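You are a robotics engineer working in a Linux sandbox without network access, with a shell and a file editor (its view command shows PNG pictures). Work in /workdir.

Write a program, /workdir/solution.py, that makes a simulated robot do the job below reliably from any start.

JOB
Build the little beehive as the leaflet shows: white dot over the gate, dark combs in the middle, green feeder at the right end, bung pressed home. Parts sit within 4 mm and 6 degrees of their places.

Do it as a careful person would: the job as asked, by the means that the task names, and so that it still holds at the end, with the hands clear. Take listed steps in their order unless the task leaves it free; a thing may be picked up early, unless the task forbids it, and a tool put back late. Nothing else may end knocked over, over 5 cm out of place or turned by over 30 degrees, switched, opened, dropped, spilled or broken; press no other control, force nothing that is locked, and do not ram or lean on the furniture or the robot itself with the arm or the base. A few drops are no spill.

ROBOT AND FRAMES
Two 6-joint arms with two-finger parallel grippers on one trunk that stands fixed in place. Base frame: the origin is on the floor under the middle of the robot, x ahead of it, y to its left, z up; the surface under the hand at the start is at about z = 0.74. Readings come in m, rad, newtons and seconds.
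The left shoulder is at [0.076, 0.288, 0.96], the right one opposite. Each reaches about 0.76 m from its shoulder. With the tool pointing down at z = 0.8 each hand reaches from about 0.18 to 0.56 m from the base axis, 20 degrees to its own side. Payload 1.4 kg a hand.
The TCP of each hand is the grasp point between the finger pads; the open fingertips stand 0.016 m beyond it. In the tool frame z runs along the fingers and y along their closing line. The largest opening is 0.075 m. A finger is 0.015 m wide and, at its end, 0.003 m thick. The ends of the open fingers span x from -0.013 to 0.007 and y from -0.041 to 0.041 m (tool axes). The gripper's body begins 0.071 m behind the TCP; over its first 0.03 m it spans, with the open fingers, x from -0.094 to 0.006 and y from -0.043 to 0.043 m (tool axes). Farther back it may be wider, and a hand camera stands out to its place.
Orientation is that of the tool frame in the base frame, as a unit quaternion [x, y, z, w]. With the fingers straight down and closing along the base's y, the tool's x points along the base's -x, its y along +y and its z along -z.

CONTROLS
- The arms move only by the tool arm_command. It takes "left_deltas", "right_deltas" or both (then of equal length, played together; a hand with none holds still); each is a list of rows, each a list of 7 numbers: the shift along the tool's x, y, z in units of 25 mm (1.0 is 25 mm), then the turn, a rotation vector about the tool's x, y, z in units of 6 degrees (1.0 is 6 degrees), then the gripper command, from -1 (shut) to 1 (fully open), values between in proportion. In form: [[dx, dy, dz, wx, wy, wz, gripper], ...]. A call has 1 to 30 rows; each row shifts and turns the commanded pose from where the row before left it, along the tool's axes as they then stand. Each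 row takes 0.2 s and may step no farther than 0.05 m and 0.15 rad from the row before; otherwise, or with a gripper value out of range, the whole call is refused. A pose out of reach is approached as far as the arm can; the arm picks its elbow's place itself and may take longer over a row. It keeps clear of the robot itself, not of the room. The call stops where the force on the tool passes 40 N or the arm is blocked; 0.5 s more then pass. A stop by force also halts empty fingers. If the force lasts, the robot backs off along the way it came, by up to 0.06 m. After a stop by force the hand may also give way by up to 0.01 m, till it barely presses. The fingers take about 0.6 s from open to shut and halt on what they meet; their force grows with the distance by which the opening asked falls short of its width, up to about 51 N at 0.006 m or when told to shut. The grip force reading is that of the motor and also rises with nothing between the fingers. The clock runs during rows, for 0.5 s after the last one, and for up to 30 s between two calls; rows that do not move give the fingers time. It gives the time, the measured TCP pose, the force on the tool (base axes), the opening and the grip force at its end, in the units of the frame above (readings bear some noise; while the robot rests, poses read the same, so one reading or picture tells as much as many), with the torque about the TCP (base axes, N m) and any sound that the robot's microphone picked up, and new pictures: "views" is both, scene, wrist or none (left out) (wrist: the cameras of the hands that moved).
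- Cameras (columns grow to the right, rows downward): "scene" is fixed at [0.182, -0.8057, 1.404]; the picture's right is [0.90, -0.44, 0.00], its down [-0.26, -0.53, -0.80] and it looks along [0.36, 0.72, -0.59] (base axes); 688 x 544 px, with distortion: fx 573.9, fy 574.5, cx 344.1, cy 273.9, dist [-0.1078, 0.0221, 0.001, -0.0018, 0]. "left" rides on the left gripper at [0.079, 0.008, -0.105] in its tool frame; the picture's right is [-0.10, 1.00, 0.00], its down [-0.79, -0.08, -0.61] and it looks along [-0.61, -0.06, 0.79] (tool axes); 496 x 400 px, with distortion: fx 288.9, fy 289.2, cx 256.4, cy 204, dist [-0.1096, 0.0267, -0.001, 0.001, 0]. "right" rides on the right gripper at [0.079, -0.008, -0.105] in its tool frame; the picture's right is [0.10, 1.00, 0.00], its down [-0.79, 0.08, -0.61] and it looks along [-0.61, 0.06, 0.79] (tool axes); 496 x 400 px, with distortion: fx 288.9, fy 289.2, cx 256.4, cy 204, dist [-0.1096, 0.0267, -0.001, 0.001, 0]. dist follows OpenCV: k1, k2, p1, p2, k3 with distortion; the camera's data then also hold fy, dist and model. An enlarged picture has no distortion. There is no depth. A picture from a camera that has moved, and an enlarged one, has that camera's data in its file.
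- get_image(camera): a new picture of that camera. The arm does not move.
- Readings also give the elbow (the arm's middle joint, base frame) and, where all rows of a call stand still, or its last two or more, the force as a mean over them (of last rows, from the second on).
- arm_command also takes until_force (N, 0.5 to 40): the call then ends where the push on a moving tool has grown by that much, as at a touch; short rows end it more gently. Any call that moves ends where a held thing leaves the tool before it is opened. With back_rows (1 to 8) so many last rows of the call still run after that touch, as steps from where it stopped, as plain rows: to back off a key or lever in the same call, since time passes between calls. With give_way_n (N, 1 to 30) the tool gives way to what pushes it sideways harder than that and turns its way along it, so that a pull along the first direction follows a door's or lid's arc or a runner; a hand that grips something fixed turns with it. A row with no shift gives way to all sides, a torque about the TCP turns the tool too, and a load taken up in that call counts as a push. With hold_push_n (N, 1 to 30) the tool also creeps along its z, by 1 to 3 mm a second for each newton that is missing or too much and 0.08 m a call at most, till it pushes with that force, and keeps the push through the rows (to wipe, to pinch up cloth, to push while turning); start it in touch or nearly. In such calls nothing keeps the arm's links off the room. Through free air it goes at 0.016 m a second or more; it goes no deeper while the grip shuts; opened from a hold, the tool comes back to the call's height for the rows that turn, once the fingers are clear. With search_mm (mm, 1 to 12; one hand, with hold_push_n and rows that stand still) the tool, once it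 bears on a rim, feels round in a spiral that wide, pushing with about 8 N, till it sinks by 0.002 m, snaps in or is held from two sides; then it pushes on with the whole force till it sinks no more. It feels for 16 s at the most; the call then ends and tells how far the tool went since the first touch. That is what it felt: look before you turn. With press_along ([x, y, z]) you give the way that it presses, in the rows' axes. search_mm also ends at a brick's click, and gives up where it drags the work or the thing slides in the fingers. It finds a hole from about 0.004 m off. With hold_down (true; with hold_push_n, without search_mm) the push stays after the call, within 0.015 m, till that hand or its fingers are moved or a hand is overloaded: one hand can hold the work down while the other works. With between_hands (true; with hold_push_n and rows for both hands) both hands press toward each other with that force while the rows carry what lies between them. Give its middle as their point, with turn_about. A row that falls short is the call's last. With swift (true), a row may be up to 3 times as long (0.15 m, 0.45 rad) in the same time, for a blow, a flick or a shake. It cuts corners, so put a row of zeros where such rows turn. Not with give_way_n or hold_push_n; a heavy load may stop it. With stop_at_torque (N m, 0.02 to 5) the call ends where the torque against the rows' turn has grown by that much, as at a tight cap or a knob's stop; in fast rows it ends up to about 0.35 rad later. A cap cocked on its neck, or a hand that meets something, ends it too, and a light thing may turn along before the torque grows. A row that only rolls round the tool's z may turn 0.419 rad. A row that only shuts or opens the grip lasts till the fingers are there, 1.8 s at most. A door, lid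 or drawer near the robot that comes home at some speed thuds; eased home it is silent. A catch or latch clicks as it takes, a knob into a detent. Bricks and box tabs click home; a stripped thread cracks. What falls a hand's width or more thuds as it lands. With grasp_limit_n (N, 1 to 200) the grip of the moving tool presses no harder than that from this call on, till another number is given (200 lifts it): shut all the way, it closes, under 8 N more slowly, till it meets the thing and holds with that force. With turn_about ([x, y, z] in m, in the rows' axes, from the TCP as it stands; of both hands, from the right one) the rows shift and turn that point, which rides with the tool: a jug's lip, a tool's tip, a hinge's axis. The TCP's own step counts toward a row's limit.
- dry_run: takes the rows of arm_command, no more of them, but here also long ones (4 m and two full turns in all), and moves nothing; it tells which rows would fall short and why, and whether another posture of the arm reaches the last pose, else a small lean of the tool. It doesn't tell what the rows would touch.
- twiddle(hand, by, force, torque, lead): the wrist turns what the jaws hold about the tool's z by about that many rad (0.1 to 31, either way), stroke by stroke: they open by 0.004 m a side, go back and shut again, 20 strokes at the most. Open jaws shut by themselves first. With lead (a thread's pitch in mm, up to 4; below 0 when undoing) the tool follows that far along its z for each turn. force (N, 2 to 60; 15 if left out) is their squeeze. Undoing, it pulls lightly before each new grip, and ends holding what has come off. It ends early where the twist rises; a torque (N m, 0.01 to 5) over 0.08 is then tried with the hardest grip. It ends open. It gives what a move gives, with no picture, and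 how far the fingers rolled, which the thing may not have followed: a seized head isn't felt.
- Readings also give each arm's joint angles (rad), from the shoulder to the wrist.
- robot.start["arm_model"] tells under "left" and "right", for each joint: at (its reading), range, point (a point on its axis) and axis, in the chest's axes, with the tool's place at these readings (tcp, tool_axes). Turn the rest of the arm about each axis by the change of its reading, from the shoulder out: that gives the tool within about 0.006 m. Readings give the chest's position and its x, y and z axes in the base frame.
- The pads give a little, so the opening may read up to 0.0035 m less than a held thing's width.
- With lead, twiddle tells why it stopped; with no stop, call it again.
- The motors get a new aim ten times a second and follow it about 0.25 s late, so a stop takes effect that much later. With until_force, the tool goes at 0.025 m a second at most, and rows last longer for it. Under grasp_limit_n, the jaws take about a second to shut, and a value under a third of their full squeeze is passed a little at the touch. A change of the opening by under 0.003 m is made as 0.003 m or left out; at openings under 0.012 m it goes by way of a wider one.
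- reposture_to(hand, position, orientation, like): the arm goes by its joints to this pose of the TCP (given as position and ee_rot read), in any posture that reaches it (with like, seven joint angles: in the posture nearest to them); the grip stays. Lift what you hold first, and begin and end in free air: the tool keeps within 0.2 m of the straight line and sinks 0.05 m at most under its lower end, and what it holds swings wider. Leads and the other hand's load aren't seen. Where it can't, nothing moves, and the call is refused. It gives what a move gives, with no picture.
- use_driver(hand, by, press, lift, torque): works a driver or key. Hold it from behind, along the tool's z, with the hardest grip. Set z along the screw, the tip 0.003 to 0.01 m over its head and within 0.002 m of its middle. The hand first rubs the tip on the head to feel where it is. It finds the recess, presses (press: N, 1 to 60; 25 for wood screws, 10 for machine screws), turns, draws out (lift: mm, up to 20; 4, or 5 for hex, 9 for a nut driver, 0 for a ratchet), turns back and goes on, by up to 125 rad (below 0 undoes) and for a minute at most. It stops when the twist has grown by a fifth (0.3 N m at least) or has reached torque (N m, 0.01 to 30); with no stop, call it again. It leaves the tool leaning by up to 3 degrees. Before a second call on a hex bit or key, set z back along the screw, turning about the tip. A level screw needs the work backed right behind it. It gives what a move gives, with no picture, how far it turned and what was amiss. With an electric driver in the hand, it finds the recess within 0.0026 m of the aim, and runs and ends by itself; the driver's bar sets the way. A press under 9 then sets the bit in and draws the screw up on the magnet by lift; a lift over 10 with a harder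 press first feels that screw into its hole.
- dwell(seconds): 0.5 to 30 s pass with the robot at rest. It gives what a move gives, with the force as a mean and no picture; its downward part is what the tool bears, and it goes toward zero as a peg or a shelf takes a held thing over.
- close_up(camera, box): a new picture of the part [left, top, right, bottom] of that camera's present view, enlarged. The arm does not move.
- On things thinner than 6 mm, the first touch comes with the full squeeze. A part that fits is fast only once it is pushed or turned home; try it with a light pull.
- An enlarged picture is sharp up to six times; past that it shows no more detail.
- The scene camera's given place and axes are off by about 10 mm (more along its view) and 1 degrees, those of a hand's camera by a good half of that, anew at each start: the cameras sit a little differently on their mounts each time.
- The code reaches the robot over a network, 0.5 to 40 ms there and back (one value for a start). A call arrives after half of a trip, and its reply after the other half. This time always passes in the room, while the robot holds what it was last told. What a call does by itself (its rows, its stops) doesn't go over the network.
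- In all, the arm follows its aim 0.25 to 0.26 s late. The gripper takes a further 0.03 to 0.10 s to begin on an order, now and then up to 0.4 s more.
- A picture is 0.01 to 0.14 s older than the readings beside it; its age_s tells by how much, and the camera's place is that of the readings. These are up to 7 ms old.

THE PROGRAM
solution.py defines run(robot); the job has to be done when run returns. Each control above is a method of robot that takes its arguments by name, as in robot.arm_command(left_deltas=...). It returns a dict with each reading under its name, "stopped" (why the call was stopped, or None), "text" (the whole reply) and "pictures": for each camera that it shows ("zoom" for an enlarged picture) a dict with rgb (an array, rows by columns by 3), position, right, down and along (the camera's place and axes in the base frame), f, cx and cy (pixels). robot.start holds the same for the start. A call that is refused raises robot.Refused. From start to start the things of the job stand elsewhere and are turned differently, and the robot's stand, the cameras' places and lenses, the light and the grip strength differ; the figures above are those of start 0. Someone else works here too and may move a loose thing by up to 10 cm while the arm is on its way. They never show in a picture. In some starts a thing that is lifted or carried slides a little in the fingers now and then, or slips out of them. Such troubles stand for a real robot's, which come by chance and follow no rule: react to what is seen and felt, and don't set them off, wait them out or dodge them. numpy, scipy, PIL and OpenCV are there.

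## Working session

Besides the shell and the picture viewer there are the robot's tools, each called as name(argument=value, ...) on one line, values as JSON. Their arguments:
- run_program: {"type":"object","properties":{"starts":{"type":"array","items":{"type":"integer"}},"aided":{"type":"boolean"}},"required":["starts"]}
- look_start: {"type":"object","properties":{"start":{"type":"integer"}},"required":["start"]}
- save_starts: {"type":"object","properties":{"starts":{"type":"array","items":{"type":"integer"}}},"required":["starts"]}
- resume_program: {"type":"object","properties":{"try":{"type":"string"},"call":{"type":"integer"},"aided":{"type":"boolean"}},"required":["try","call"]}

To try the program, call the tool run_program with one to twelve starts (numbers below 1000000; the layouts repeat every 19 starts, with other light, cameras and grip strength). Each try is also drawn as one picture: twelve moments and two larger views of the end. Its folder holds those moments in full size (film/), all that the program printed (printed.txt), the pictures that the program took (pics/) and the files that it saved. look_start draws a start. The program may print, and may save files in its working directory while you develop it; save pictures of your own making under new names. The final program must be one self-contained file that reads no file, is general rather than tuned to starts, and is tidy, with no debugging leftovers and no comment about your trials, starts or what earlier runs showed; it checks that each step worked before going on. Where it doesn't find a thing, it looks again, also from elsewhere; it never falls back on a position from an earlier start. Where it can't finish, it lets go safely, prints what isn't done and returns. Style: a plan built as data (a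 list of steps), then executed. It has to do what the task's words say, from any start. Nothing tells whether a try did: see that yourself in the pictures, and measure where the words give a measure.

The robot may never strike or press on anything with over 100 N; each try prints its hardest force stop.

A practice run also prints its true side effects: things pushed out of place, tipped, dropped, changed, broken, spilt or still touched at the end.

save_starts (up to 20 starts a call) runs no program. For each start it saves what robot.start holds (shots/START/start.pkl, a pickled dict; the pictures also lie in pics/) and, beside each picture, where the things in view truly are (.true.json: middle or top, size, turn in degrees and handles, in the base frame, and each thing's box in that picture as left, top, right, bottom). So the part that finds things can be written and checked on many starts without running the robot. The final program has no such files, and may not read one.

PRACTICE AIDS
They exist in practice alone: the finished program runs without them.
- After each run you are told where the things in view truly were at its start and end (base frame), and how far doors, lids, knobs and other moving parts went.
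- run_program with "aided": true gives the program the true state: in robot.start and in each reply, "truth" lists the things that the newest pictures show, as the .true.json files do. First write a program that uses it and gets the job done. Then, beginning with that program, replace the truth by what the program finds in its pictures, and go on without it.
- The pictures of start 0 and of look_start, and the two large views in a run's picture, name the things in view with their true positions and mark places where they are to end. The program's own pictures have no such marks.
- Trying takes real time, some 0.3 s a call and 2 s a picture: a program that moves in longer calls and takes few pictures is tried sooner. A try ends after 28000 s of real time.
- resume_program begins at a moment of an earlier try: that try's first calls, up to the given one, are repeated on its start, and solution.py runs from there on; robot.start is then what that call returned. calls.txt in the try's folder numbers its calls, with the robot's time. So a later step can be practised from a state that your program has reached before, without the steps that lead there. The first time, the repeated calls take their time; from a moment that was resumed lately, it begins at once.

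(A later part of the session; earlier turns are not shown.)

```bash
cd /workdir/dev; cat s6_plan.py
```

```text
from s5_find import *  #dev

# ---------------------------------------------------------------- the parts, and how to hold them

LEANS = (12, 25, 35, 45, 54, 62, 70)
ROUND = range(0, 360, 20)
LIFT, SLIDE = False, True


def hand_spheres(opening):
    """Centres and radii of spheres that cover a hand."""
    body = [(-44, 0, -120, 33), (-44, 0, -165, 36), (-44, 0, -225, 42), (10, 0, -114, 10), (35, 0, -114, 10), (60, 0, -114, 11)]
    body += [(x, y, z, 8) for x, z in ((85.5, -106.5), (88.5, -123.5), (78.5, -116.5), (95.5, -113.5)) for y in (-12, 12)]
    body += [(x, y, -78, 17) for x in (-82, -44, -7) for y in (-29, 0, 29)]
    finger = [(-55, 13, -50, 9), (0, 13, -50, 9), (-38, 8, -30, 6.5), (2, 8, -30, 6.5)]
    tip = [(-22, 3.3, -12, 3.3), (5, 3.3, -12, 3.3), (-13, 2.5, 0, 2.5), (5, 2.5, 0, 2.5), (-3.5, 1.5, 14, 1.5), (5.4, 1.5, 14, 1.5)]
    rows = np.array(body + [(x, s * (y + 500 * opening), z, r) for x, y, z, r in finger + tip for s in (-1, 1)]) / 1000
    return rows[:, :3], rows[:, 3]


CENTRES, RADII = hand_spheres(0)
FINGERS = CENTRES[:, 2] > -0.06
RADII, COUNTS = RADII + np.where(FINGERS, -0.003, 0.002), np.where(FINGERS, 2.0, 1.0)


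def distances(P, bodies, far=0.07):
    """How far points are from the nearest body, up to `far`."""
    flat_P = P.reshape(-1, 3)
    d = np.full(len(flat_P), far)
    low = np.nonzero(flat_P[:, 2] < max([apply(b.T, b.shape.corners)[:, 2].max() for b in bodies] + [-9]) + far)[0]
    x, y, z = flat_P[low].T.copy()
    for body in bodies:
        box = apply(body.T, body.shape.corners)
        (x0, y0, z0), (x1, y1, z1) = box.min(0) - far, box.max(0) + far
        near = low[(x > x0) & (x < x1) & (y > y0) & (y < y1) & (z > z0) & (z < z1)]
        for chunk in np.array_split(near, len(near) // 20000 + 1) if len(near) else ():
            d[chunk] = np.minimum(d[chunk], body.shape.depth(apply(inv(body.T), flat_P[chunk])))
    return d.reshape(P.shape[:-1])


def carried(T, P):
    """Points (..., n, 3) that ride on poses (..., 4, 4)."""
    return P @ np.swapaxes(T[..., :3, :3], -1, -2) + T[..., None, :3, 3]


def raised(T, height):
    T = T.copy()
    T[..., 2, 3] += height
    return T


def crowding(clear):
    """The cost of passing this close to something."""
    return np.where(clear < 0, np.inf, 2.5 * np.maximum(1 - clear / 0.014, 0) ** 2)


class Kind:
    """A sort of part: its shape, how many ways round it looks the same, its weight, and its grasps.

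    Each spot is (point, headings, width, opening, cost, whether the part may only be slid), in mm and degrees.
    """

    def __init__(self, shape, turns=1, weight=0.0, rise=0.03, spots=(), passable=False, skews=()):
        self.shape, self.turns, self.weight, self.rise, self.skews = shape, turns, weight, rise, skews
        size = shape.hi - shape.lo
        grid = [np.linspace(a, b, int(n / 0.022) + 2) for a, b, n in zip(shape.lo, shape.hi, size)]
        P = np.stack(np.meshgrid(*grid), -1).reshape(-1, 3)
        self.skin = P[((P == shape.lo) | (P == shape.hi)).any(1)]
        rows = [(pose(np.array(point) / 1000, tool_axes(math.radians(heading), math.radians(lean))), width / 1000,
                 opening / 1000, cost + (lean / 48) ** 2, slide)
                for point, headings, width, opening, cost, slide in spots for heading in headings for lean in LEANS]
        if rows:
            G, width, opening, cost, slide = (np.array(column) for column in zip(*rows))
            spheres = np.array([hand_spheres(each)[0] for each in opening])
            P = carried(G, spheres)
            own = np.min([distances(P + UP * h, [Body("", shape, np.eye(4))]) for h in (0, 0.02, 0.045)], 0) - RADII
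            cost = cost + crowding(own[:, ~FINGERS].min(1))
            ok = np.isfinite(cost)
            self.G, self.width, self.opening, self.cost, self.slide, self.spheres, P = (
                each[ok] for each in (G, width, opening, cost, slide, spheres, P))
            apart = np.array([(np.linalg.norm(p[:, None] - P[:, None], axis=3) - RADII - RADII[:, None]).min((1, 2))
                              for p in P]) if passable else None
            self.clash = None if apart is None else crowding(0.5 * (apart - 0.016))

    def copies(self, T):
        """The poses in which the part looks the same."""
        return np.array([T @ flat(0, 0, 0, 2 * math.pi * k / self.turns) for k in range(self.turns)])


def frame_kind(shape):
    spots = [((0, y, 99), (h,), 18, 31, (y / 36) ** 2, LIFT)
             for h in (90, -90) for y in np.sign(h) * np.array([-42, -28, -14, 0, 20])]
    return Kind(shape, 2, 0.8, 0.11, spots, passable=True)


def make_kinds():
    posts = [((x, -68, 36), (0, 90, 180, 270), 20, 42, 0, LIFT) for x in (-34, 34)]
    rails = [((x, 96.6, 36), (0, 180), 11, 34, 1, SLIDE) for x in (-70, 0, 70)]
    rails += [((x, y, 36), (90, 270), 11, 34, 1, SLIDE) for x in (-124.8, 124.8) for y in (-15, 50)]
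    walls = [((x, y, 100), (0, 180), 14, 40, (x / 40) ** 2, LIFT) for x in (-68, -34, 0, 34, 68) for y in (-66, 66)]
    walls += [((x, y, 98), (90, 270), 14, 40, 3 + abs(y) / 20, LIFT) for x in (-111, 111) for y in (-30, 0, 30)]
    handle = [((x, 0, 85), (0, 180), 20, 46, (x / 30) ** 2, LIFT) for x in (-32, -16, 0, 16, 32)]
    handle += [((x, 0, 93), (0, 180), 20, 46, 0, SLIDE) for x in (-24, 0, 24)]
    return {
        "floor": Kind(floor_shape(), 1, 3.5, 0.025, posts + rails),
        "gate": Kind(gate_shape(), 2, 0.2, 0.035, [((x, 0, 36), (0, 180), 8, 32, abs(x) / 8, LIFT) for x in (-12, 0, 12)]),
        "box": Kind(box_shape(), 1, 3.6, 0.05, walls),
        "comb": frame_kind(frame_shape(DARK, 9)),
        "foundation": frame_kind(frame_shape(PINE, 1)),
        "feeder": frame_kind(feeder_shape()),
        "crown board": Kind(crown_shape(), 2, 1.3, 0.03, [((0, 0, 27), ROUND, 52, 75, 0, LIFT)]),
        "bung": Kind(bung_shape(), len(ROUND), 0.2, 0.04, [((0, 0, 35), ROUND, 38, 64, 0, LIFT)]),
        "roof": Kind(roof_shape(), 2, 3.5, 0.075, handle, passable=True, skews=(15, 28, 40, 50)),
        "rack": Kind(rack_shape(), 2), "gate block": Kind(holder_shape(), 2), "leaflet": Kind(leaflet_shape())}


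class Part(Body):
    def __init__(self, name, kind, T):
        super().__init__(name, kind.shape, T)
        self.kind = kind


# ---------------------------------------------------------------- planning

HANDS = tuple(SIDE)
REGRASP, HANDOVER = 9.0, 6.0


def spacing(T, shape, bodies):
    """The least gap, seen from above, between a shape's outline at poses (..., 4, 4) and the bodies' outlines."""
    mine = carried(T, shape.corners)[..., :2]
    least = np.full(T.shape[:-2], 1.0)
    for body in bodies:
        theirs = apply(body.T, body.shape.corners)[:, :2]
        axes = np.concatenate([np.broadcast_to(body.T[:2, :3], T[..., :2, :3].shape), T[..., :2, :3]], -1)
        axes = axes / np.maximum(np.linalg.norm(axes, axis=-2, keepdims=True), 0.3)
        a, b = mine @ axes, theirs @ axes
        apart = np.maximum(a.min(-2) - b.max(-2), b.min(-2) - a.max(-2))
        least = np.minimum(least, np.where(np.linalg.norm(axes, axis=-2) > 0.9, apart, -1).max(-1))
    return least


def level_poses(x, y, z, yaw):
    x, y, z, yaw = np.broadcast_arrays(x, y, z, yaw)
    T = np.tile(np.eye(4), x.shape + (1, 1))
    T[..., 0, 0], T[..., 0, 1], T[..., 1, 0], T[..., 1, 1] = np.cos(yaw), -np.sin(yaw), np.sin(yaw), np.cos(yaw)
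    T[..., :3, 3] = np.stack([x, y, z], -1)
    return T


class Planner:
    """Chooses grasps, resting places on the way and the hive's site, from what the arms can reach."""

    def __init__(self, arms, room, parts):
        self.arms, self.room, self.parts, self.rng = arms, room, parts, np.random.default_rng(0)
        self.table, self.shunned = None, {}

    def map_table(self):
        self.table = ConvexHull(np.vstack([apply(part.T, part.shape.corners)[:, :2] for part in self.parts])).equations

    def others(self, part):
        """The parts that stay behind when this one is taken."""
        return [other for other in self.parts if part not in other.line() and not isinstance(other.line()[-1], Arm)]

    def on_table(self, T, shape):
        """Whether the shape keeps to the area that the things stood on at first, which is surely table."""
        P = carried(T, shape.corners)[..., :2]
        return (P @ self.table[:, :2].T + self.table[:, 2]).max((-1, -2)) < 0.02

    def holding(self, kind, stations, bodies, rise, itself=(), spheres=None):
        """The cost [station, hand, grasp] of holding a part at each station, and of lifting it straight up."""
        T = (stations[:, None] if stations.ndim == 3 else stations) @ kind.G
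        cost, above = np.empty((len(T), 2, len(kind.G))), raised(T, np.where(kind.slide, 0.03, max(rise, 0.04)))
        for h, hand in enumerate(HANDS):
            margin = self.arms[hand].joints_for(T)[1]
            ok = margin > 0.07
            margin[ok] = np.minimum(margin[ok], self.arms[hand].joints_for(above[ok])[1] + 0.02)
            cost[:, h] = np.where(margin > 0.07, 3 * np.maximum(1 - margin / 0.3, 0) ** 2, np.inf)
        s, g = np.nonzero(np.isfinite(cost).any(1))
        P = carried(T[s, g], kind.spheres[g] if spheres is None else spheres)
        d = np.minimum(distances(P, bodies), distances(P + 0.035 * UP, bodies))
        d = np.minimum(d, distances(P, itself) + np.where(FINGERS, -0.002, 0.008))
        cost[s, :, g] += crowding(((d - RADII) * COUNTS).min(1))[:, None]
        return cost + kind.cost / 2

    def slidable(self, start, stations, shape, bodies):
        """Whether a part can be slid straight from its pose to each station."""
        t = np.linspace(0.15, 0.85, 6)[:, None]
        turn = wrap(np.arctan2(stations[:, 1, 0], stations[:, 0, 0]) - yaw_of(start))
        p = start[:3, 3] + t[..., None] * (stations[:, :3, 3] - start[:3, 3])
        way = level_poses(p[..., 0], p[..., 1], TABLE_Z, yaw_of(start) + t * turn)
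        return (spacing(way, shape, bodies) > min(0.004, spacing(start, shape, bodies))).all(0)

    def picking(self, part, starts):
        """The cost [hand, grasp] of taking a part, and the turn by which the closing fingers are to set it straight."""
        kind, others = part.kind, self.others(part)
        cost = self.holding(kind, starts, others + self.room, kind.rise).min(0)
        skew = np.zeros(cost.shape)
        for angle in np.radians([s * a for a in kind.skews for s in (-1, 1)]):
            turned = np.array([[start @ pose(p) @ flat(0, 0, 0, angle) @ pose(-p) for p in kind.G[:, :3, 3]] for start in starts])
            wide = self.holding(kind, turned, others + self.room, kind.rise, [part], hand_spheres(OPEN)[0])
            room = spacing(turned, kind.shape, others)[:, None]
            wide = (wide + np.where(room > -0.012, 200 * np.maximum(0.008 - room, 0), np.inf)).min(0) + 2 + 6 * abs(angle)
            cost, skew = np.minimum(cost, wide), np.where(wide < cost, angle, skew)
        return cost + self.shunned.get(part, 0.0), skew

    def shun(self, part, hand, g):
        """Makes a grasp that failed, and those much like it, less attractive."""
        G = part.kind.G
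        alike = np.exp(-((G - G[g]) ** 2).sum((1, 2)) / 0.05 - ((G - G[g])[:, :3, 3] ** 2).sum(1) / 0.02 ** 2)
        self.shunned[part] = self.shunned.get(part, 0.0) + 2.5 * np.outer(np.array(HANDS) == hand, alike)

    def table_stations(self, part, count):
        """Free places on the table near a part, upright."""
        n = 6000
        x, y = (part.T[:2, 3] + self.rng.normal(size=(n, 2)) * self.rng.uniform(0.02, 0.16, (n, 1))).T
        T = level_poses(x, y, TABLE_Z, self.rng.uniform(0, 2 * math.pi, n))
        return T[self.on_table(T, part.shape) & (spacing(T, part.shape, self.others(part)) > 0.02)][:count]

    def air_stations(self, part):
        """Places between the two arms where a part may change hands."""
        T = level_poses(*np.meshgrid((0.35, 0.4, 0.45), (-0.06, 0, 0.06), (0.87, 0.92, 0.96), np.radians(range(0, 360, 20))))
        T = T.reshape(-1, 4, 4)
        return T[distances(carried(T, part.kind.skin), self.others(part) + self.room).min(1) > 0.04]

    def ways(self, part, starts, far):
        """All ways of coming to hold a part: rounds of (cost [hand, grasp], the moves that lead to each)."""
        kind, others = part.kind, self.others(part)
        cost, skew = self.picking(part, starts)
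        rounds = [(cost, lambda h, g: [("take", HANDS[h], g, skew[h, g])])]
        if not far:
            return rounds
        table = self.table_stations(part, 260)
        at_table = self.holding(kind, table, others + self.room, kind.rise)
        stuck = np.where(kind.slide & ~self.slidable(part.T, table, kind.shape, others)[:, None], np.inf, 0)[:, None]
        moved = 8 * np.linalg.norm(table[:, :2, 3] - part.T[:2, 3], axis=1)

        def regrasp(cost, moves, extra):
            down = (cost + at_table + extra).reshape(len(table), -1)
            up = (down.min(1) + moved + REGRASP)[:, None, None] + at_table

            def trace(h, g):
                s = up[:, h, g].argmin()
                return moves(*np.unravel_index(down[s].argmin(), cost.shape)) + [("put", table[s]), ("take", HANDS[h], g, 0)]
            return up.min(0), trace

        def handover(cost, moves):
            across = (cost + at_air)[:, ::-1, :, None] + kind.clash + at_air[:, :, None, :] + HANDOVER

            def trace(h, g):
                s, first = np.unravel_index(across[:, h, :, g].argmin(), across[:, h, :, g].shape)
                return moves(1 - h, first) + [("pass", air[s], HANDS[h], g)]
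            return across.min((0, 2)), trace

        if len(table):
            rounds.append(regrasp(*rounds[0], stuck))
            rounds.append(regrasp(*rounds[1], 0.0))
        if kind.clash is not None:
            air = self.air_stations(part)
            at_air = self.holding(kind, air, others + self.room, 0.0) + np.where(kind.slide, np.inf, 0)
            rounds += [handover(*each) for each in rounds] if len(air) else []
        return rounds

    def route(self, part, goal):
        """The cheapest list of moves that brings a part to its goal, or None."""
        kind, others = part.kind, self.others(part)
        goals = kind.copies(goal)
        placing = self.holding(kind, goals, others + self.room, kind.rise, spheres=hand_spheres(kind.width.max())[0])
        placing += np.where(kind.slide & (goal[2, 3] > TABLE_Z + 0.005), np.inf, 0)
        stuck = np.where(kind.slide & ~self.slidable(part.T, goals, kind.shape, others)[:, None], np.inf, 0)[:, None]
        for far in (False, True):
            rounds = self.ways(part, part.T[None], far)
            total = np.array([cost + placing + (stuck if k == 0 else 0) for k, (cost, _) in enumerate(rounds)])
            if total.min() < (np.inf if far else REGRASP):
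                k, s, h, g = np.unravel_index(total.argmin(), total.shape)
                self.last = total.min()  #dev
                return rounds[k][1](h, g) + [("put", goals[s])]
        return None

    def site(self, jobs):
        """Where to build: the pose of the floor from which all (part, place on the floor) are easiest to do."""
        floor = jobs[0][0]
        n = 200000
        sites = level_poses(self.rng.uniform(0.42, 0.76, n), self.rng.uniform(-0.15, 0.3, n), TABLE_Z, self.rng.uniform(-math.pi, math.pi, n))
        sites = np.concatenate([floor.T[None], sites[self.on_table(sites, floor.shape)]])
        room = spacing(sites, floor.shape, self.others(floor))
        free = np.nonzero((room > 0.008) | (np.arange(len(sites)) == 0))[0][:2500]
        sites, total = sites[free], 3 * np.maximum(1 - room[free] / 0.03, 0) ** 2
        built, waiting, held = [], self.others(floor), {}
        self.detail = {}  #dev
        for part, place in jobs:
            kind, waiting = part.kind, [other for other in waiting if other is not part]
            if part.name not in held:
                rounds = self.ways(part, kind.copies(part.T), part.name != 'bung')
                held[part.name] = [cost for cost, _ in rounds]
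            direct, cost = held[part.name][0], np.min(held[part.name][1:] + [held[part.name][0] + 30], 0)
            cost = np.where(np.isfinite(cost), cost, 60.0)
            inside = crowding((distances(carried(place @ kind.G, kind.spheres), built) - RADII)[:, ~FINGERS].min(1))
            placing = self.holding(kind, sites @ place, waiting + self.room, kind.rise) + inside
            placing += np.where(kind.slide & (part is not floor), np.inf, 0)
            stuck = kind.slide & ~self.slidable(part.T, sites, kind.shape, waiting)[:, None] if part is floor else False
            each = (np.minimum(direct + np.where(stuck, np.inf, 0)[..., None, :] if part is floor else direct, cost) + placing).min((1, 2))
            each[0] *= 1.0 if part is not floor else 0.0 if np.isfinite(each[0]) else 1.0
            each[0] = 0.0 if part is floor else each[0]
            total = total + np.minimum(each, 200)
            self.detail[part.name + str(len(built))] = each  #dev
            built.append(Body("", part.shape, place))
        self.best, self.room_left = total.argmin(), room[free][total.argmin()]  #dev
        return sites[total.argmin()]

    def figure(self, arm, q):
        """Centres and radii of spheres that cover an arm at joint readings (..., 6)."""
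        centres, radii = hand_spheres(arm.gap if arm.held else max(arm.gap, arm.opening))
        elbow, wrist = np.moveaxis(arm.joints_at(q)[..., 1:3, :], -2, 0)
        forearm = np.stack([elbow + t * (wrist - elbow) for t in (0, 0.25, 0.5, 0.75, 1)], -2)
        return np.concatenate([carried(arm.pose_at(q), centres), forearm], -2), np.r_[radii, np.full(5, 0.055)]

    def parking(self, arm, eye):
        """Joint readings at which an arm is out of the way, and hides little of the table from the scene camera."""
        side = SIDE[arm.side]
        T = np.array([pose(shoulder(arm.side) + [r * math.cos(a), r * math.sin(a), z], tool_axes(a + roll, lean))
                      for a in side * np.radians([15, 35, 55, 75, 95]) for r in (0.22, 0.28) for z in (0.0, 0.05)
                      for lean in (0.1, 0.4) for roll in (-1.2, 0, 1.2)])
        q, margin = arm.joints_for(T)
        P, radii = self.figure(arm, q)
        rays = unit(np.pad(pixels((0.3, -0.45), (0.9, 0.6), 0.04).reshape(-1, 2), ((0, 0), (0, 1))) + TABLE_Z * UP - eye)
        aside = ((P - eye) ** 2).sum(-1)[..., None] - ((P - eye) @ rays.T) ** 2
        hidden = (aside < (radii[:, None] + 0.01) ** 2).any(1).mean(1)
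        clear = (distances(P, self.room) - radii).min(1)
        return q[(hidden + 0.012 * np.abs(q[:, [0, 5]]).sum(1) + (margin < 0.15) + (clear < 0.02)).argmin()]

    def path(self, arm, goal, slide=False):
        """Joint readings, one a row, that lead to the goal's clear of everything, keeping a held part level."""
        held, start = arm.held, arm.q
        bodies = self.others(held) + self.room + self.arms[OTHER[arm.side]].bodies()
        other = self.arms[OTHER[arm.side]].held
        bodies += [] if other in (None, held) else [other]
        ends = arm.pose_at(np.array([start, goal]))
        ups = held.local[:3, 2] if held else None
        t = np.linspace(0, 4, 33)
        hats = np.maximum(1 - np.abs(t[:, None] - np.arange(5)), 0)

        def trace(knots):
            """Knots (..., 3, 6) hold the progress, a shift, a turn and a lean, on top of the straight way in joints."""
            u = hats[:, 1:4] @ knots[..., :1] + hats[:, 4:]
            bump = hats[:, 1:4] @ knots[..., 1:]
            T = arm.pose_at(start + u * (goal - start))
            if held:
                want = unit((1 - u) * (ends[0, :3, :3] @ ups) + u * (ends[1, :3, :3] @ ups))
                turn = Rotation.from_rotvec(np.cross(T[..., :3, :3] @ ups, want).reshape(-1, 3))
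                T[..., :3, :3] = turn.as_matrix().reshape(T[..., :3, :3].shape) @ T[..., :3, :3]
            else:
                T[..., :3, :3] = T[..., :3, :3] @ Rotation.from_rotvec(bump.reshape(-1, 5)[:, 4:] * [0, 1, 0]).as_matrix().reshape(T[..., :3, :3].shape)
            T[..., :3, :3] = level_poses(0, 0, 0, bump[..., 3])[..., :3, :3] @ T[..., :3, :3]
            T[..., :3, 3] += bump[..., :3]
            if slide:
                T[..., 2, 3] = ends[0, 2, 3] + u[..., 0] * (ends[1, 2, 3] - ends[0, 2, 3])
            q, margin = arm.joints_for(T)
            P, radii = self.figure(arm, q)
            clear = (distances(P, bodies) - radii).min(-1)
            if held:
                skin = carried(T @ held.local, held.kind.skin)
                clear = np.minimum(clear, distances(skin, [b for b in bodies if not (slide and b is self.room[0])]).min(-1))
            steps = np.linalg.norm(np.diff(T[..., :3, 3], axis=-2), axis=-1) + 0.12 * np.abs(np.diff(q, axis=-2)).max(-1)
            gone = np.pad(np.cumsum(steps, -1), [(0, 0)] * (steps.ndim - 1) + [(1, 0)])
            slope = 0.0 if slide else 0.2
            need = np.minimum(clear[..., :1] + slope * gone, clear[..., -1:] + slope * (gone[..., -1:] - gone))
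            need = np.minimum(need - 0.003, 0.003 if slide else 0.016)
            reach = np.minimum(0.05, np.minimum(margin[..., :1], margin[..., -1:]) - 0.01)
            wrong = np.maximum(need - clear, 0) + 0.2 * np.maximum(reach - margin, 0) + np.maximum(steps.max(-1) - 0.09, 0)[..., None]
            near = (np.maximum(1 - clear[..., 1:] / 0.035, 0) ** 2 * steps).sum(-1)
            return gone[..., -1] + 4 * near + 60 * wrong.sum(-1), wrong.max(-1), q, gone, clear

        best = np.zeros((3, 6))
        best[:, 0] = (0.25, 0.5, 0.75)
        cost, wrong, q, gone, clear = trace(best)
        sigma = np.array([0.15, 0.05, 0.05, 0.05, 0.2, 0.2]) * (0.4 if slide else 1.0)
        for attempt in range(14):
            if wrong <= 0 and (cost < 1.35 * gone[-1] or attempt >= 4):
                break
            scale = self.rng.uniform(0.1, 1.0 if attempt % 4 < 2 else 0.4, (40, 1, 1))
            knots = best + sigma * scale * (self.rng.normal(size=(40, 3, 6)) + self.rng.normal(size=(40, 1, 6)))
            if attempt == 0:
                knots[:20, :, 0] = (0.02, 0.5, 0.98)
                knots[:20, :, 3] = np.linspace(0.02, 0.17, 20)[:, None]
                knots[:20:2, :, [1, 2, 4, 5]] = 0
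            knots[..., 0] = np.clip(knots[..., 0], 0, 1)
            tried = trace(knots)
            k = tried[0].argmin()
            if tried[0][k] < cost:
                best, (cost, wrong, q, gone, clear) = knots[k], (each[k] for each in tried)
        if wrong > 0.004:
            raise Mishap("no free way")
        pace = np.minimum(np.clip(0.9 * clear, 0.014, 0.045), 0.012 + 0.35 * np.minimum(gone, gone[-1] - gone))
        rows = np.r_[0, np.cumsum(np.diff(gone) / pace[1:] + 1e-9)]
        at = np.linspace(0, rows[-1], int(rows[-1]) + 3)[1:]
        return np.stack([np.interp(at, rows, each) for each in q.T], -1)
```

```bash
cd /workdir/dev; cat s7_cell.py
```

```text
from s6_plan import *  #dev

# ---------------------------------------------------------------- the job


class Mouth:
    """A tight spot, met `height` above the seat by the part's section at `level`. All in mm."""

    def __init__(self, height, within, level=0, aside=(0, 0)):
        self.height, self.within, self.key = height / 1000, within, pose((0, 0, level / 1000))
        self.aside = np.array(aside) / 1000


class Step:
    """Put a part of this name on the one named `on`, at this place (mm), and press it with this force (N)."""

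    def __init__(self, name, on=None, place=(0, 0, 0), mouths=(), force=2.0):
        self.name, self.on, self.place, self.mouths, self.force = name, on, pose(np.array(place) / 1000), mouths, force
        self.part = None


def slot(name, k):
    return Step(name, "box", (34 * (k - 3.5), 0, 11.3), [Mouth(86, (2.0, 1.5)), Mouth(13.5, (1.5, 0.5), level=85)])


def leaflet_steps():
    return [Step("floor"),
            Step("gate", "floor", (0, -68, 18.5), [Mouth(17.5, (0.6, 1.0))]),
            Step("box", "floor", (0, 17.3, 17.7), [Mouth(18, (1.2, 0.8), aside=(0, 1.7))]),
            slot("comb", 3), slot("comb", 4),
            slot("foundation", 1), slot("foundation", 2), slot("foundation", 5),
            slot("feeder", 6),
            Step("crown board", "box", (0, 0, 110), [Mouth(0, (0.8, 0.8))], force=0),
            Step("bung", "crown board", (0, 0, 10.5), [Mouth(14, (0.8, 0.8))], force=28),
            Step("roof", "box", (0, 0, 98), [Mouth(21, (1.2, 1.2)), Mouth(0, (0.8, 0.8))], force=0)]


HOVER = 0.007
RETRIES = np.array([(0, 0), (0, 0), (0, 1), (0, -1), (1, 0), (-1, 0)]) * 0.001
LOOSE = (3, 3, 5, 2.5, 2.5, 2.5)
FLAT = spread((1, 1, 0.3), (0.05, 0.05, 1))


class Cell:
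    """The robot with all that it knows of the table."""

    def __init__(self, robot):
        self.robot, self.belief, self.kinds, self.parts = robot, Belief(), make_kinds(), []
        self.arms = {hand: Arm(hand, robot, self.belief, self.on_reply) for hand in HANDS}
        self.scene = Body("scene", None, camera_pose(robot.start["pictures"]["scene"]))
        self.belief.reset(self.scene, spread((10, 10, 18), 1.2))
        self.overview = View(robot.start["pictures"]["scene"], self.scene)
        table = [block((250, 1150), (-650, 800), (600, 1000 * TABLE_Z), TABLE)]
        stand = [block((-100, 170), (-420, 420), (800, 925), BLACK), block((-90, 0), (-45, 45), (900, 1700), BLACK),
                 block((-300, 1200), (-800, -635), (0, 1150), ANY)]
        self.room = [Body("table", Shape(table, 0.5), np.eye(4)), Body("stand", Shape(stand, 0.5), np.eye(4))]
        self.planner = Planner(self.arms, self.room, self.parts)
        self.parks = {hand: self.planner.parking(arm, self.scene.T[:3, 3]) for hand, arm in self.arms.items()}
        for hand, arm in self.arms.items():
            view = View(robot.start["pictures"][hand], arm.camera)
            self.belief.absorb(self.belief.fit([view], arm.fingers, arm.fingers + [arm]))

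    def on_reply(self, reply):
        for arm in self.arms.values():
            arm.read(reply)

    def note(self, *words):  #dev
        pass  #dev

    def part(self, name):
        return next(part for part in self.parts if part.name == name)

    def add(self, name, T, cov, parent=None):
        part = Part(name, self.kinds[name], T)
        part.attach(parent)
        self.parts.append(part)
        self.belief.reset(part, cov)
        return part

    def doubt(self, part, cov):
        self.belief.fade(part, np.ones(6), cov)

    def robot_bodies(self):
        return [body for arm in self.arms.values() for body in arm.bodies()]

    # ------------------------------------------------------------ looking

    def picture(self, camera, box=None):
        reply = self.robot.get_image(camera=camera) if box is None else self.robot.close_up(camera=camera, box=box)
        return next(iter(reply["pictures"].values()))

    def hand_view(self, arm):
        return View(self.picture(arm.side), arm.camera)

    def scene_view(self, around):
        """The scene camera's picture, enlarged round these points."""
        uv, size = self.overview.project(around)[0], self.overview.size
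        half = size / 2 * np.clip(((np.ptp(uv, axis=0) + 16) / size).max(), 0.17, 1.0)
        middle = np.clip((uv.min(0) + uv.max(0)) / 2, half, size - half)
        return View(self.picture("scene", [int(k) for k in np.r_[middle - half, middle + half]]), self.scene)

    def fit(self, views, shown=None, span=56):
        """Corrects what is known by these views; returns the parts that they show not to be where they should."""
        shown, missing = list(self.parts if shown is None else shown), []
        while True:
            fit = self.belief.fit(views, shown, self.parts + self.room[:1] + self.robot_bodies(), span)
            self.last = fit
            rated = {part: fit.quality(part) for part in shown}
            bad = [part for part, (share, count) in rated.items() if count >= 14 and share < 0.36]
            self.note("fit", fit, views, rated, bad)  #dev
            if not bad:
                self.belief.absorb(fit)
                return missing
            fit.undo()
            missing += bad
            shown = [part for part in shown if part not in bad]

    def look(self, arm, *focus):
        """Looks with a hand and, enlarged round the parts in focus, with the scene camera."""
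        views = [self.hand_view(arm)]
        if focus:
            views.append(self.scene_view(np.vstack([apply(part.T, part.shape.corners) for part in focus])))
        if arm.held:
            self.doubt(arm.held, self.in_hand(arm, 0.7, 0.7))
        missing = self.fit(views)
        lost = [part for part in focus if part in missing]
        if lost:
            for part in lost:
                self.doubt(part, self.in_hand(arm, 8, 9) if part is arm.held else spread((9, 9, 6), (4, 4, 6)))
            if any(part in lost for part in self.fit(views, [part for part in self.parts if part in lost or part not in missing])):
                raise Mishap(f"the {lost[0].name} is not where it was")

    @staticmethod
    def in_hand(arm, mm, deg):
        """The doubt about a held part's pose that comes from its shifting and turning between the fingers."""
        A = adjoint(inv(arm.held.local))
        return A @ spread(mm, deg) @ A.T

    # ------------------------------------------------------------ moving

    def travel(self, arm, T, slide=False):
        q, margin = arm.joints_for(T)
        if margin < -0.02:
            raise Mishap("out of reach")
        arm.follow(self.planner.path(arm, np.clip(q, LOW + 0.02, HIGH - 0.02), slide), learn=not slide)
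        self.check_grip(arm)

    def park(self, arm):
        if np.abs(arm.q - self.parks[arm.side]).max() > 0.15:
            arm.follow(self.planner.path(arm, self.parks[arm.side]))

    def check_grip(self, arm):
        if arm.held and arm.gap < 0.003:
            raise Mishap(f"the {arm.held.name} slipped out")

    def close_on(self, arm, part, g, G):
        """Goes down over a grasp and shuts the fingers."""
        arm.settle(raised(part.T @ G, 0.04), LOOSE, tries=3)
        arm.glide(part.T @ G)
        miss = arm.settle(part.T @ G, (2.5, 1.5, 1.8, 2, 2, 2), tries=5)
        self.note("at grasp", miss_of(arm.T, part.T @ G))  #dev
        if miss > 3:
            raise Mishap(f"the fingers did not get to the {part.name}")
        arm.grip(0.0)
        self.note("gap", arm.gap)  #dev
        if arm.gap < part.kind.width[g] - 0.005:
            raise Mishap(f"the fingers missed the {part.name}")

    def hold(self, arm, part):
        part.attach(arm)
        arm.held = part
        self.belief.reset(part, self.in_hand(arm, 2.5, 2.5))
        arm.unsettle(spread(1.5, 0.4))

    def take(self, part, hand, g, skew):
        arm, kind = self.arms[hand], part.kind
        self.park(self.arms[OTHER[hand]])
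        pivot = pose(kind.G[g, :3, 3])
        G = pivot @ flat(0, 0, 0, skew) @ inv(pivot) @ kind.G[g]
        arm.opening = OPEN if skew else kind.opening[g]
        self.travel(arm, raised(part.T @ G, 0.04))
        self.look(arm, part)
        self.close_on(arm, part, g, G)
        support = part.parent
        self.hold(arm, part)
        if skew:
            part.local = inv(kind.G[g])
            self.doubt(part, self.in_hand(arm, 5, 1) + spread(0, (0, 0, 12)))
            arm.relax(arm.q)
            self.look(arm, part)
        if support is not None:
            self.doubt(support.line()[-1], FLAT)
        self.sliding = kind.slide[g]
        if not self.sliding:
            arm.servo.bear(kind.weight)
            arm.glide(raised(arm.T, kind.rise))
            self.check_grip(arm)
            self.look(arm, part)
        self.arm = arm

    def let_go(self, arm, q, opening, support=None):
        part = arm.held
        arm.relax(q)
        arm.grip(opening)
        part.attach(support)
        arm.held = None
        self.belief.reset(part, spread(3, 2))
        arm.unsettle(spread(1.5, 0.4))

    def back_off(self, arm):
        """Draws the open fingers up, as far as the arm reaches."""
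        for height in (0.045, 0.03, 0.02):
            if arm.joints_for(raised(arm.T, height))[1] > 0:
                return arm.glide(raised(arm.T, height), learn=False)

    def pass_over(self, part, station, hand, g):
        giver, arm, kind = self.arm, self.arms[hand], part.kind
        self.travel(giver, station @ inv(part.local))
        giver.settle(station, (6, 6, 6, 2, 2, 3), part.local, tries=3)
        self.look(giver, part)
        arm.opening = kind.opening[g]
        self.travel(arm, raised(part.T @ kind.G[g], 0.04))
        self.look(arm, part)
        self.close_on(arm, part, g, kind.G[g])
        giver.held = None
        self.hold(arm, part)
        giver.relax(giver.q)
        arm.relax(arm.q, kind.weight)
        giver.grip(kind.opening[g] + 0.01)
        self.back_off(giver)
        self.park(giver)
        self.check_grip(arm)
        self.look(arm, part)
        self.arm = arm

    def set_down(self, part, station):
        """Puts the held part on the table."""
        arm = self.arm
        if self.sliding:
            self.travel(arm, raised(station @ inv(part.local), 0.002), slide=True)
            arm.settle(station, (5, 5, 9, 5, 5, 2), part.local, tries=3)
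        else:
            self.travel(arm, raised(station, 0.025) @ inv(part.local))
            self.look(arm, part)
            arm.settle(raised(station, 0.02), (4, 4, 6, 1.5, 1.5, 2), part.local, tries=4)
            arm.glide(raised(station, -0.004) @ inv(part.local), 0.006, learn=False)
        self.let_go(arm, arm.q, arm.gap + 0.02)
        part.T = flat(*part.T[:2, 3], TABLE_Z, yaw_of(part.T))
        self.belief.reset(part, 16 * FLAT)
        self.back_off(arm)
        self.look(arm, part)

    def enter(self, part, support, place, mouth):
        """Aims the held part at a tight spot by sight, and dips it in."""
        arm = self.arm

        def height():
            return (part.T @ mouth.key - support.T @ place @ mouth.key)[2, 3] - mouth.height

        for attempt, shift in enumerate(RETRIES):
            entry = shifted(place, np.r_[mouth.aside + shift, mouth.height])
            if abs(height() - HOVER) > 0.005:
                arm.glide(support.T @ raised(entry, HOVER + 0.001) @ inv(part.local), 0.008, learn=False)
            for _ in range(3):
                self.look(arm, part, support)
                before = arm.q
                off = arm.settle(support.T @ entry @ mouth.key, mouth.within + (3, 1.1, 1.1, 0.7), part.local @ mouth.key, hover=HOVER)
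                self.note("aimed", np.array([off]), twist(support.T @ entry @ mouth.key, part.T @ mouth.key), part, support)  #dev
                if np.abs(arm.q - before).max() < 0.025 and off < 1.5:
                    break
            q, above = arm.q, height()
            for depth in (0.008, 0.017):
                arm.dip(q, part.local @ mouth.key, above + depth)
                self.check_grip(arm)
                self.note("dipped", twist(support.T @ entry @ mouth.key, part.T @ mouth.key), part, support)  #dev
                if height() < (-0.005 if mouth.height else 0.0):
                    return
            if not mouth.height and height() < 0.002:
                return
        raise Mishap(f"the {part.name} does not go in")

    def seat(self, part, step, support, place):
        """Brings the held part over its place, passes it through the tight spots, and presses it home."""
        arm, over = self.arm, raised(place, part.kind.rise + 0.006)
        self.travel(arm, support.T @ over @ inv(part.local))
        if part.kind.rise > step.mouths[0].height + 0.015:
            self.look(arm, part, support)
            arm.settle(support.T @ over, (3, 3, 6, 1.5, 1.5, 1.5), part.local, tries=3)
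        for mouth in step.mouths:
            self.enter(part, support, place, mouth)
        q = arm.q
        if step.force:
            arm.glide(support.T @ place @ inv(part.local), 0.005, learn=False)
            q = arm.joints_for(support.T @ place @ inv(part.local))[0]
            self.note("down", twist(support.T @ place, part.T), part, support)  #dev
            self.pressing(arm, step, q, part, support, place)  #dev
            arm.press(step.force, q)
            self.note("pressed", twist(support.T @ place, part.T), part, support)  #dev
        self.doubt(support.line()[-1], FLAT)
        self.let_go(arm, q, arm.gap + 0.008, support)
        part.local = blend(part.local, place, 0.7)
        self.back_off(arm)
        self.look(arm, part, support)
        self.note("left", twist(support.T @ place, part.T), part, support)  #dev

    def pressing(self, *args):  #dev
        pass  #dev

    # ------------------------------------------------------------ the steps

    def goal(self, step):
        return self.site if step.on is None else self.part(step.on).T @ step.place

    def done(self, step):
        if step.part is None:
            return False
        misses = np.array([twist(goal, step.part.T) for goal in step.part.kind.copies(self.goal(step))])
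        mm, deg = (15, 6) if step.on is None else (3.2, 4) if step.part.kind.turns < 3 else (3.2, 12)
        return ((np.abs(misses[:, :3]).max(1) < mm / 1000) & (np.abs(misses[:, 3:]).max(1) < math.radians(deg))).any()

    def advance(self, step):
        """Plans a part's way to its place, and carries it out up to where the part is next put down."""
        part = step.part
        moves = self.planner.route(part, self.goal(step))
        self.note("route", part, moves)  #dev
        if moves is None:
            raise Mishap(f"the {part.name} is out of reach")
        for move in moves:
            if move[0] == "take":
                self.take(part, *move[1:])
            elif move[0] == "pass":
                self.pass_over(part, *move[1:])
            elif move is moves[-1] and step.on is not None:
                support = self.part(step.on)
                places = part.kind.copies(step.place)
                return self.seat(part, step, support, min(places, key=lambda place: gap(support.T @ place, move[1])[1]))
            else:
                return self.set_down(part, move[1])

    def survey(self):
        for hand, arm in self.arms.items():
            for azimuth in SIDE[hand] * np.radians([10, -20, -45]):
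                at = shoulder(hand) + [0.38 * math.cos(azimuth), 0.38 * math.sin(azimuth), 0.03]
                self.travel(arm, pose(at, tool_axes(1.3 * azimuth, math.radians(20))))
                self.look(arm)
            self.park(arm)

    def choose_site(self, steps):
        pool, places, jobs = list(self.parts), {None: np.eye(4)}, []
        for step in steps:
            step.part = next(part for part in pool if part.name == step.name)
            pool.remove(step.part)
            places[step.name] = places[step.on] @ step.place
            jobs.append((step.part, places[step.name]))
        self.site = self.planner.site(jobs)
```

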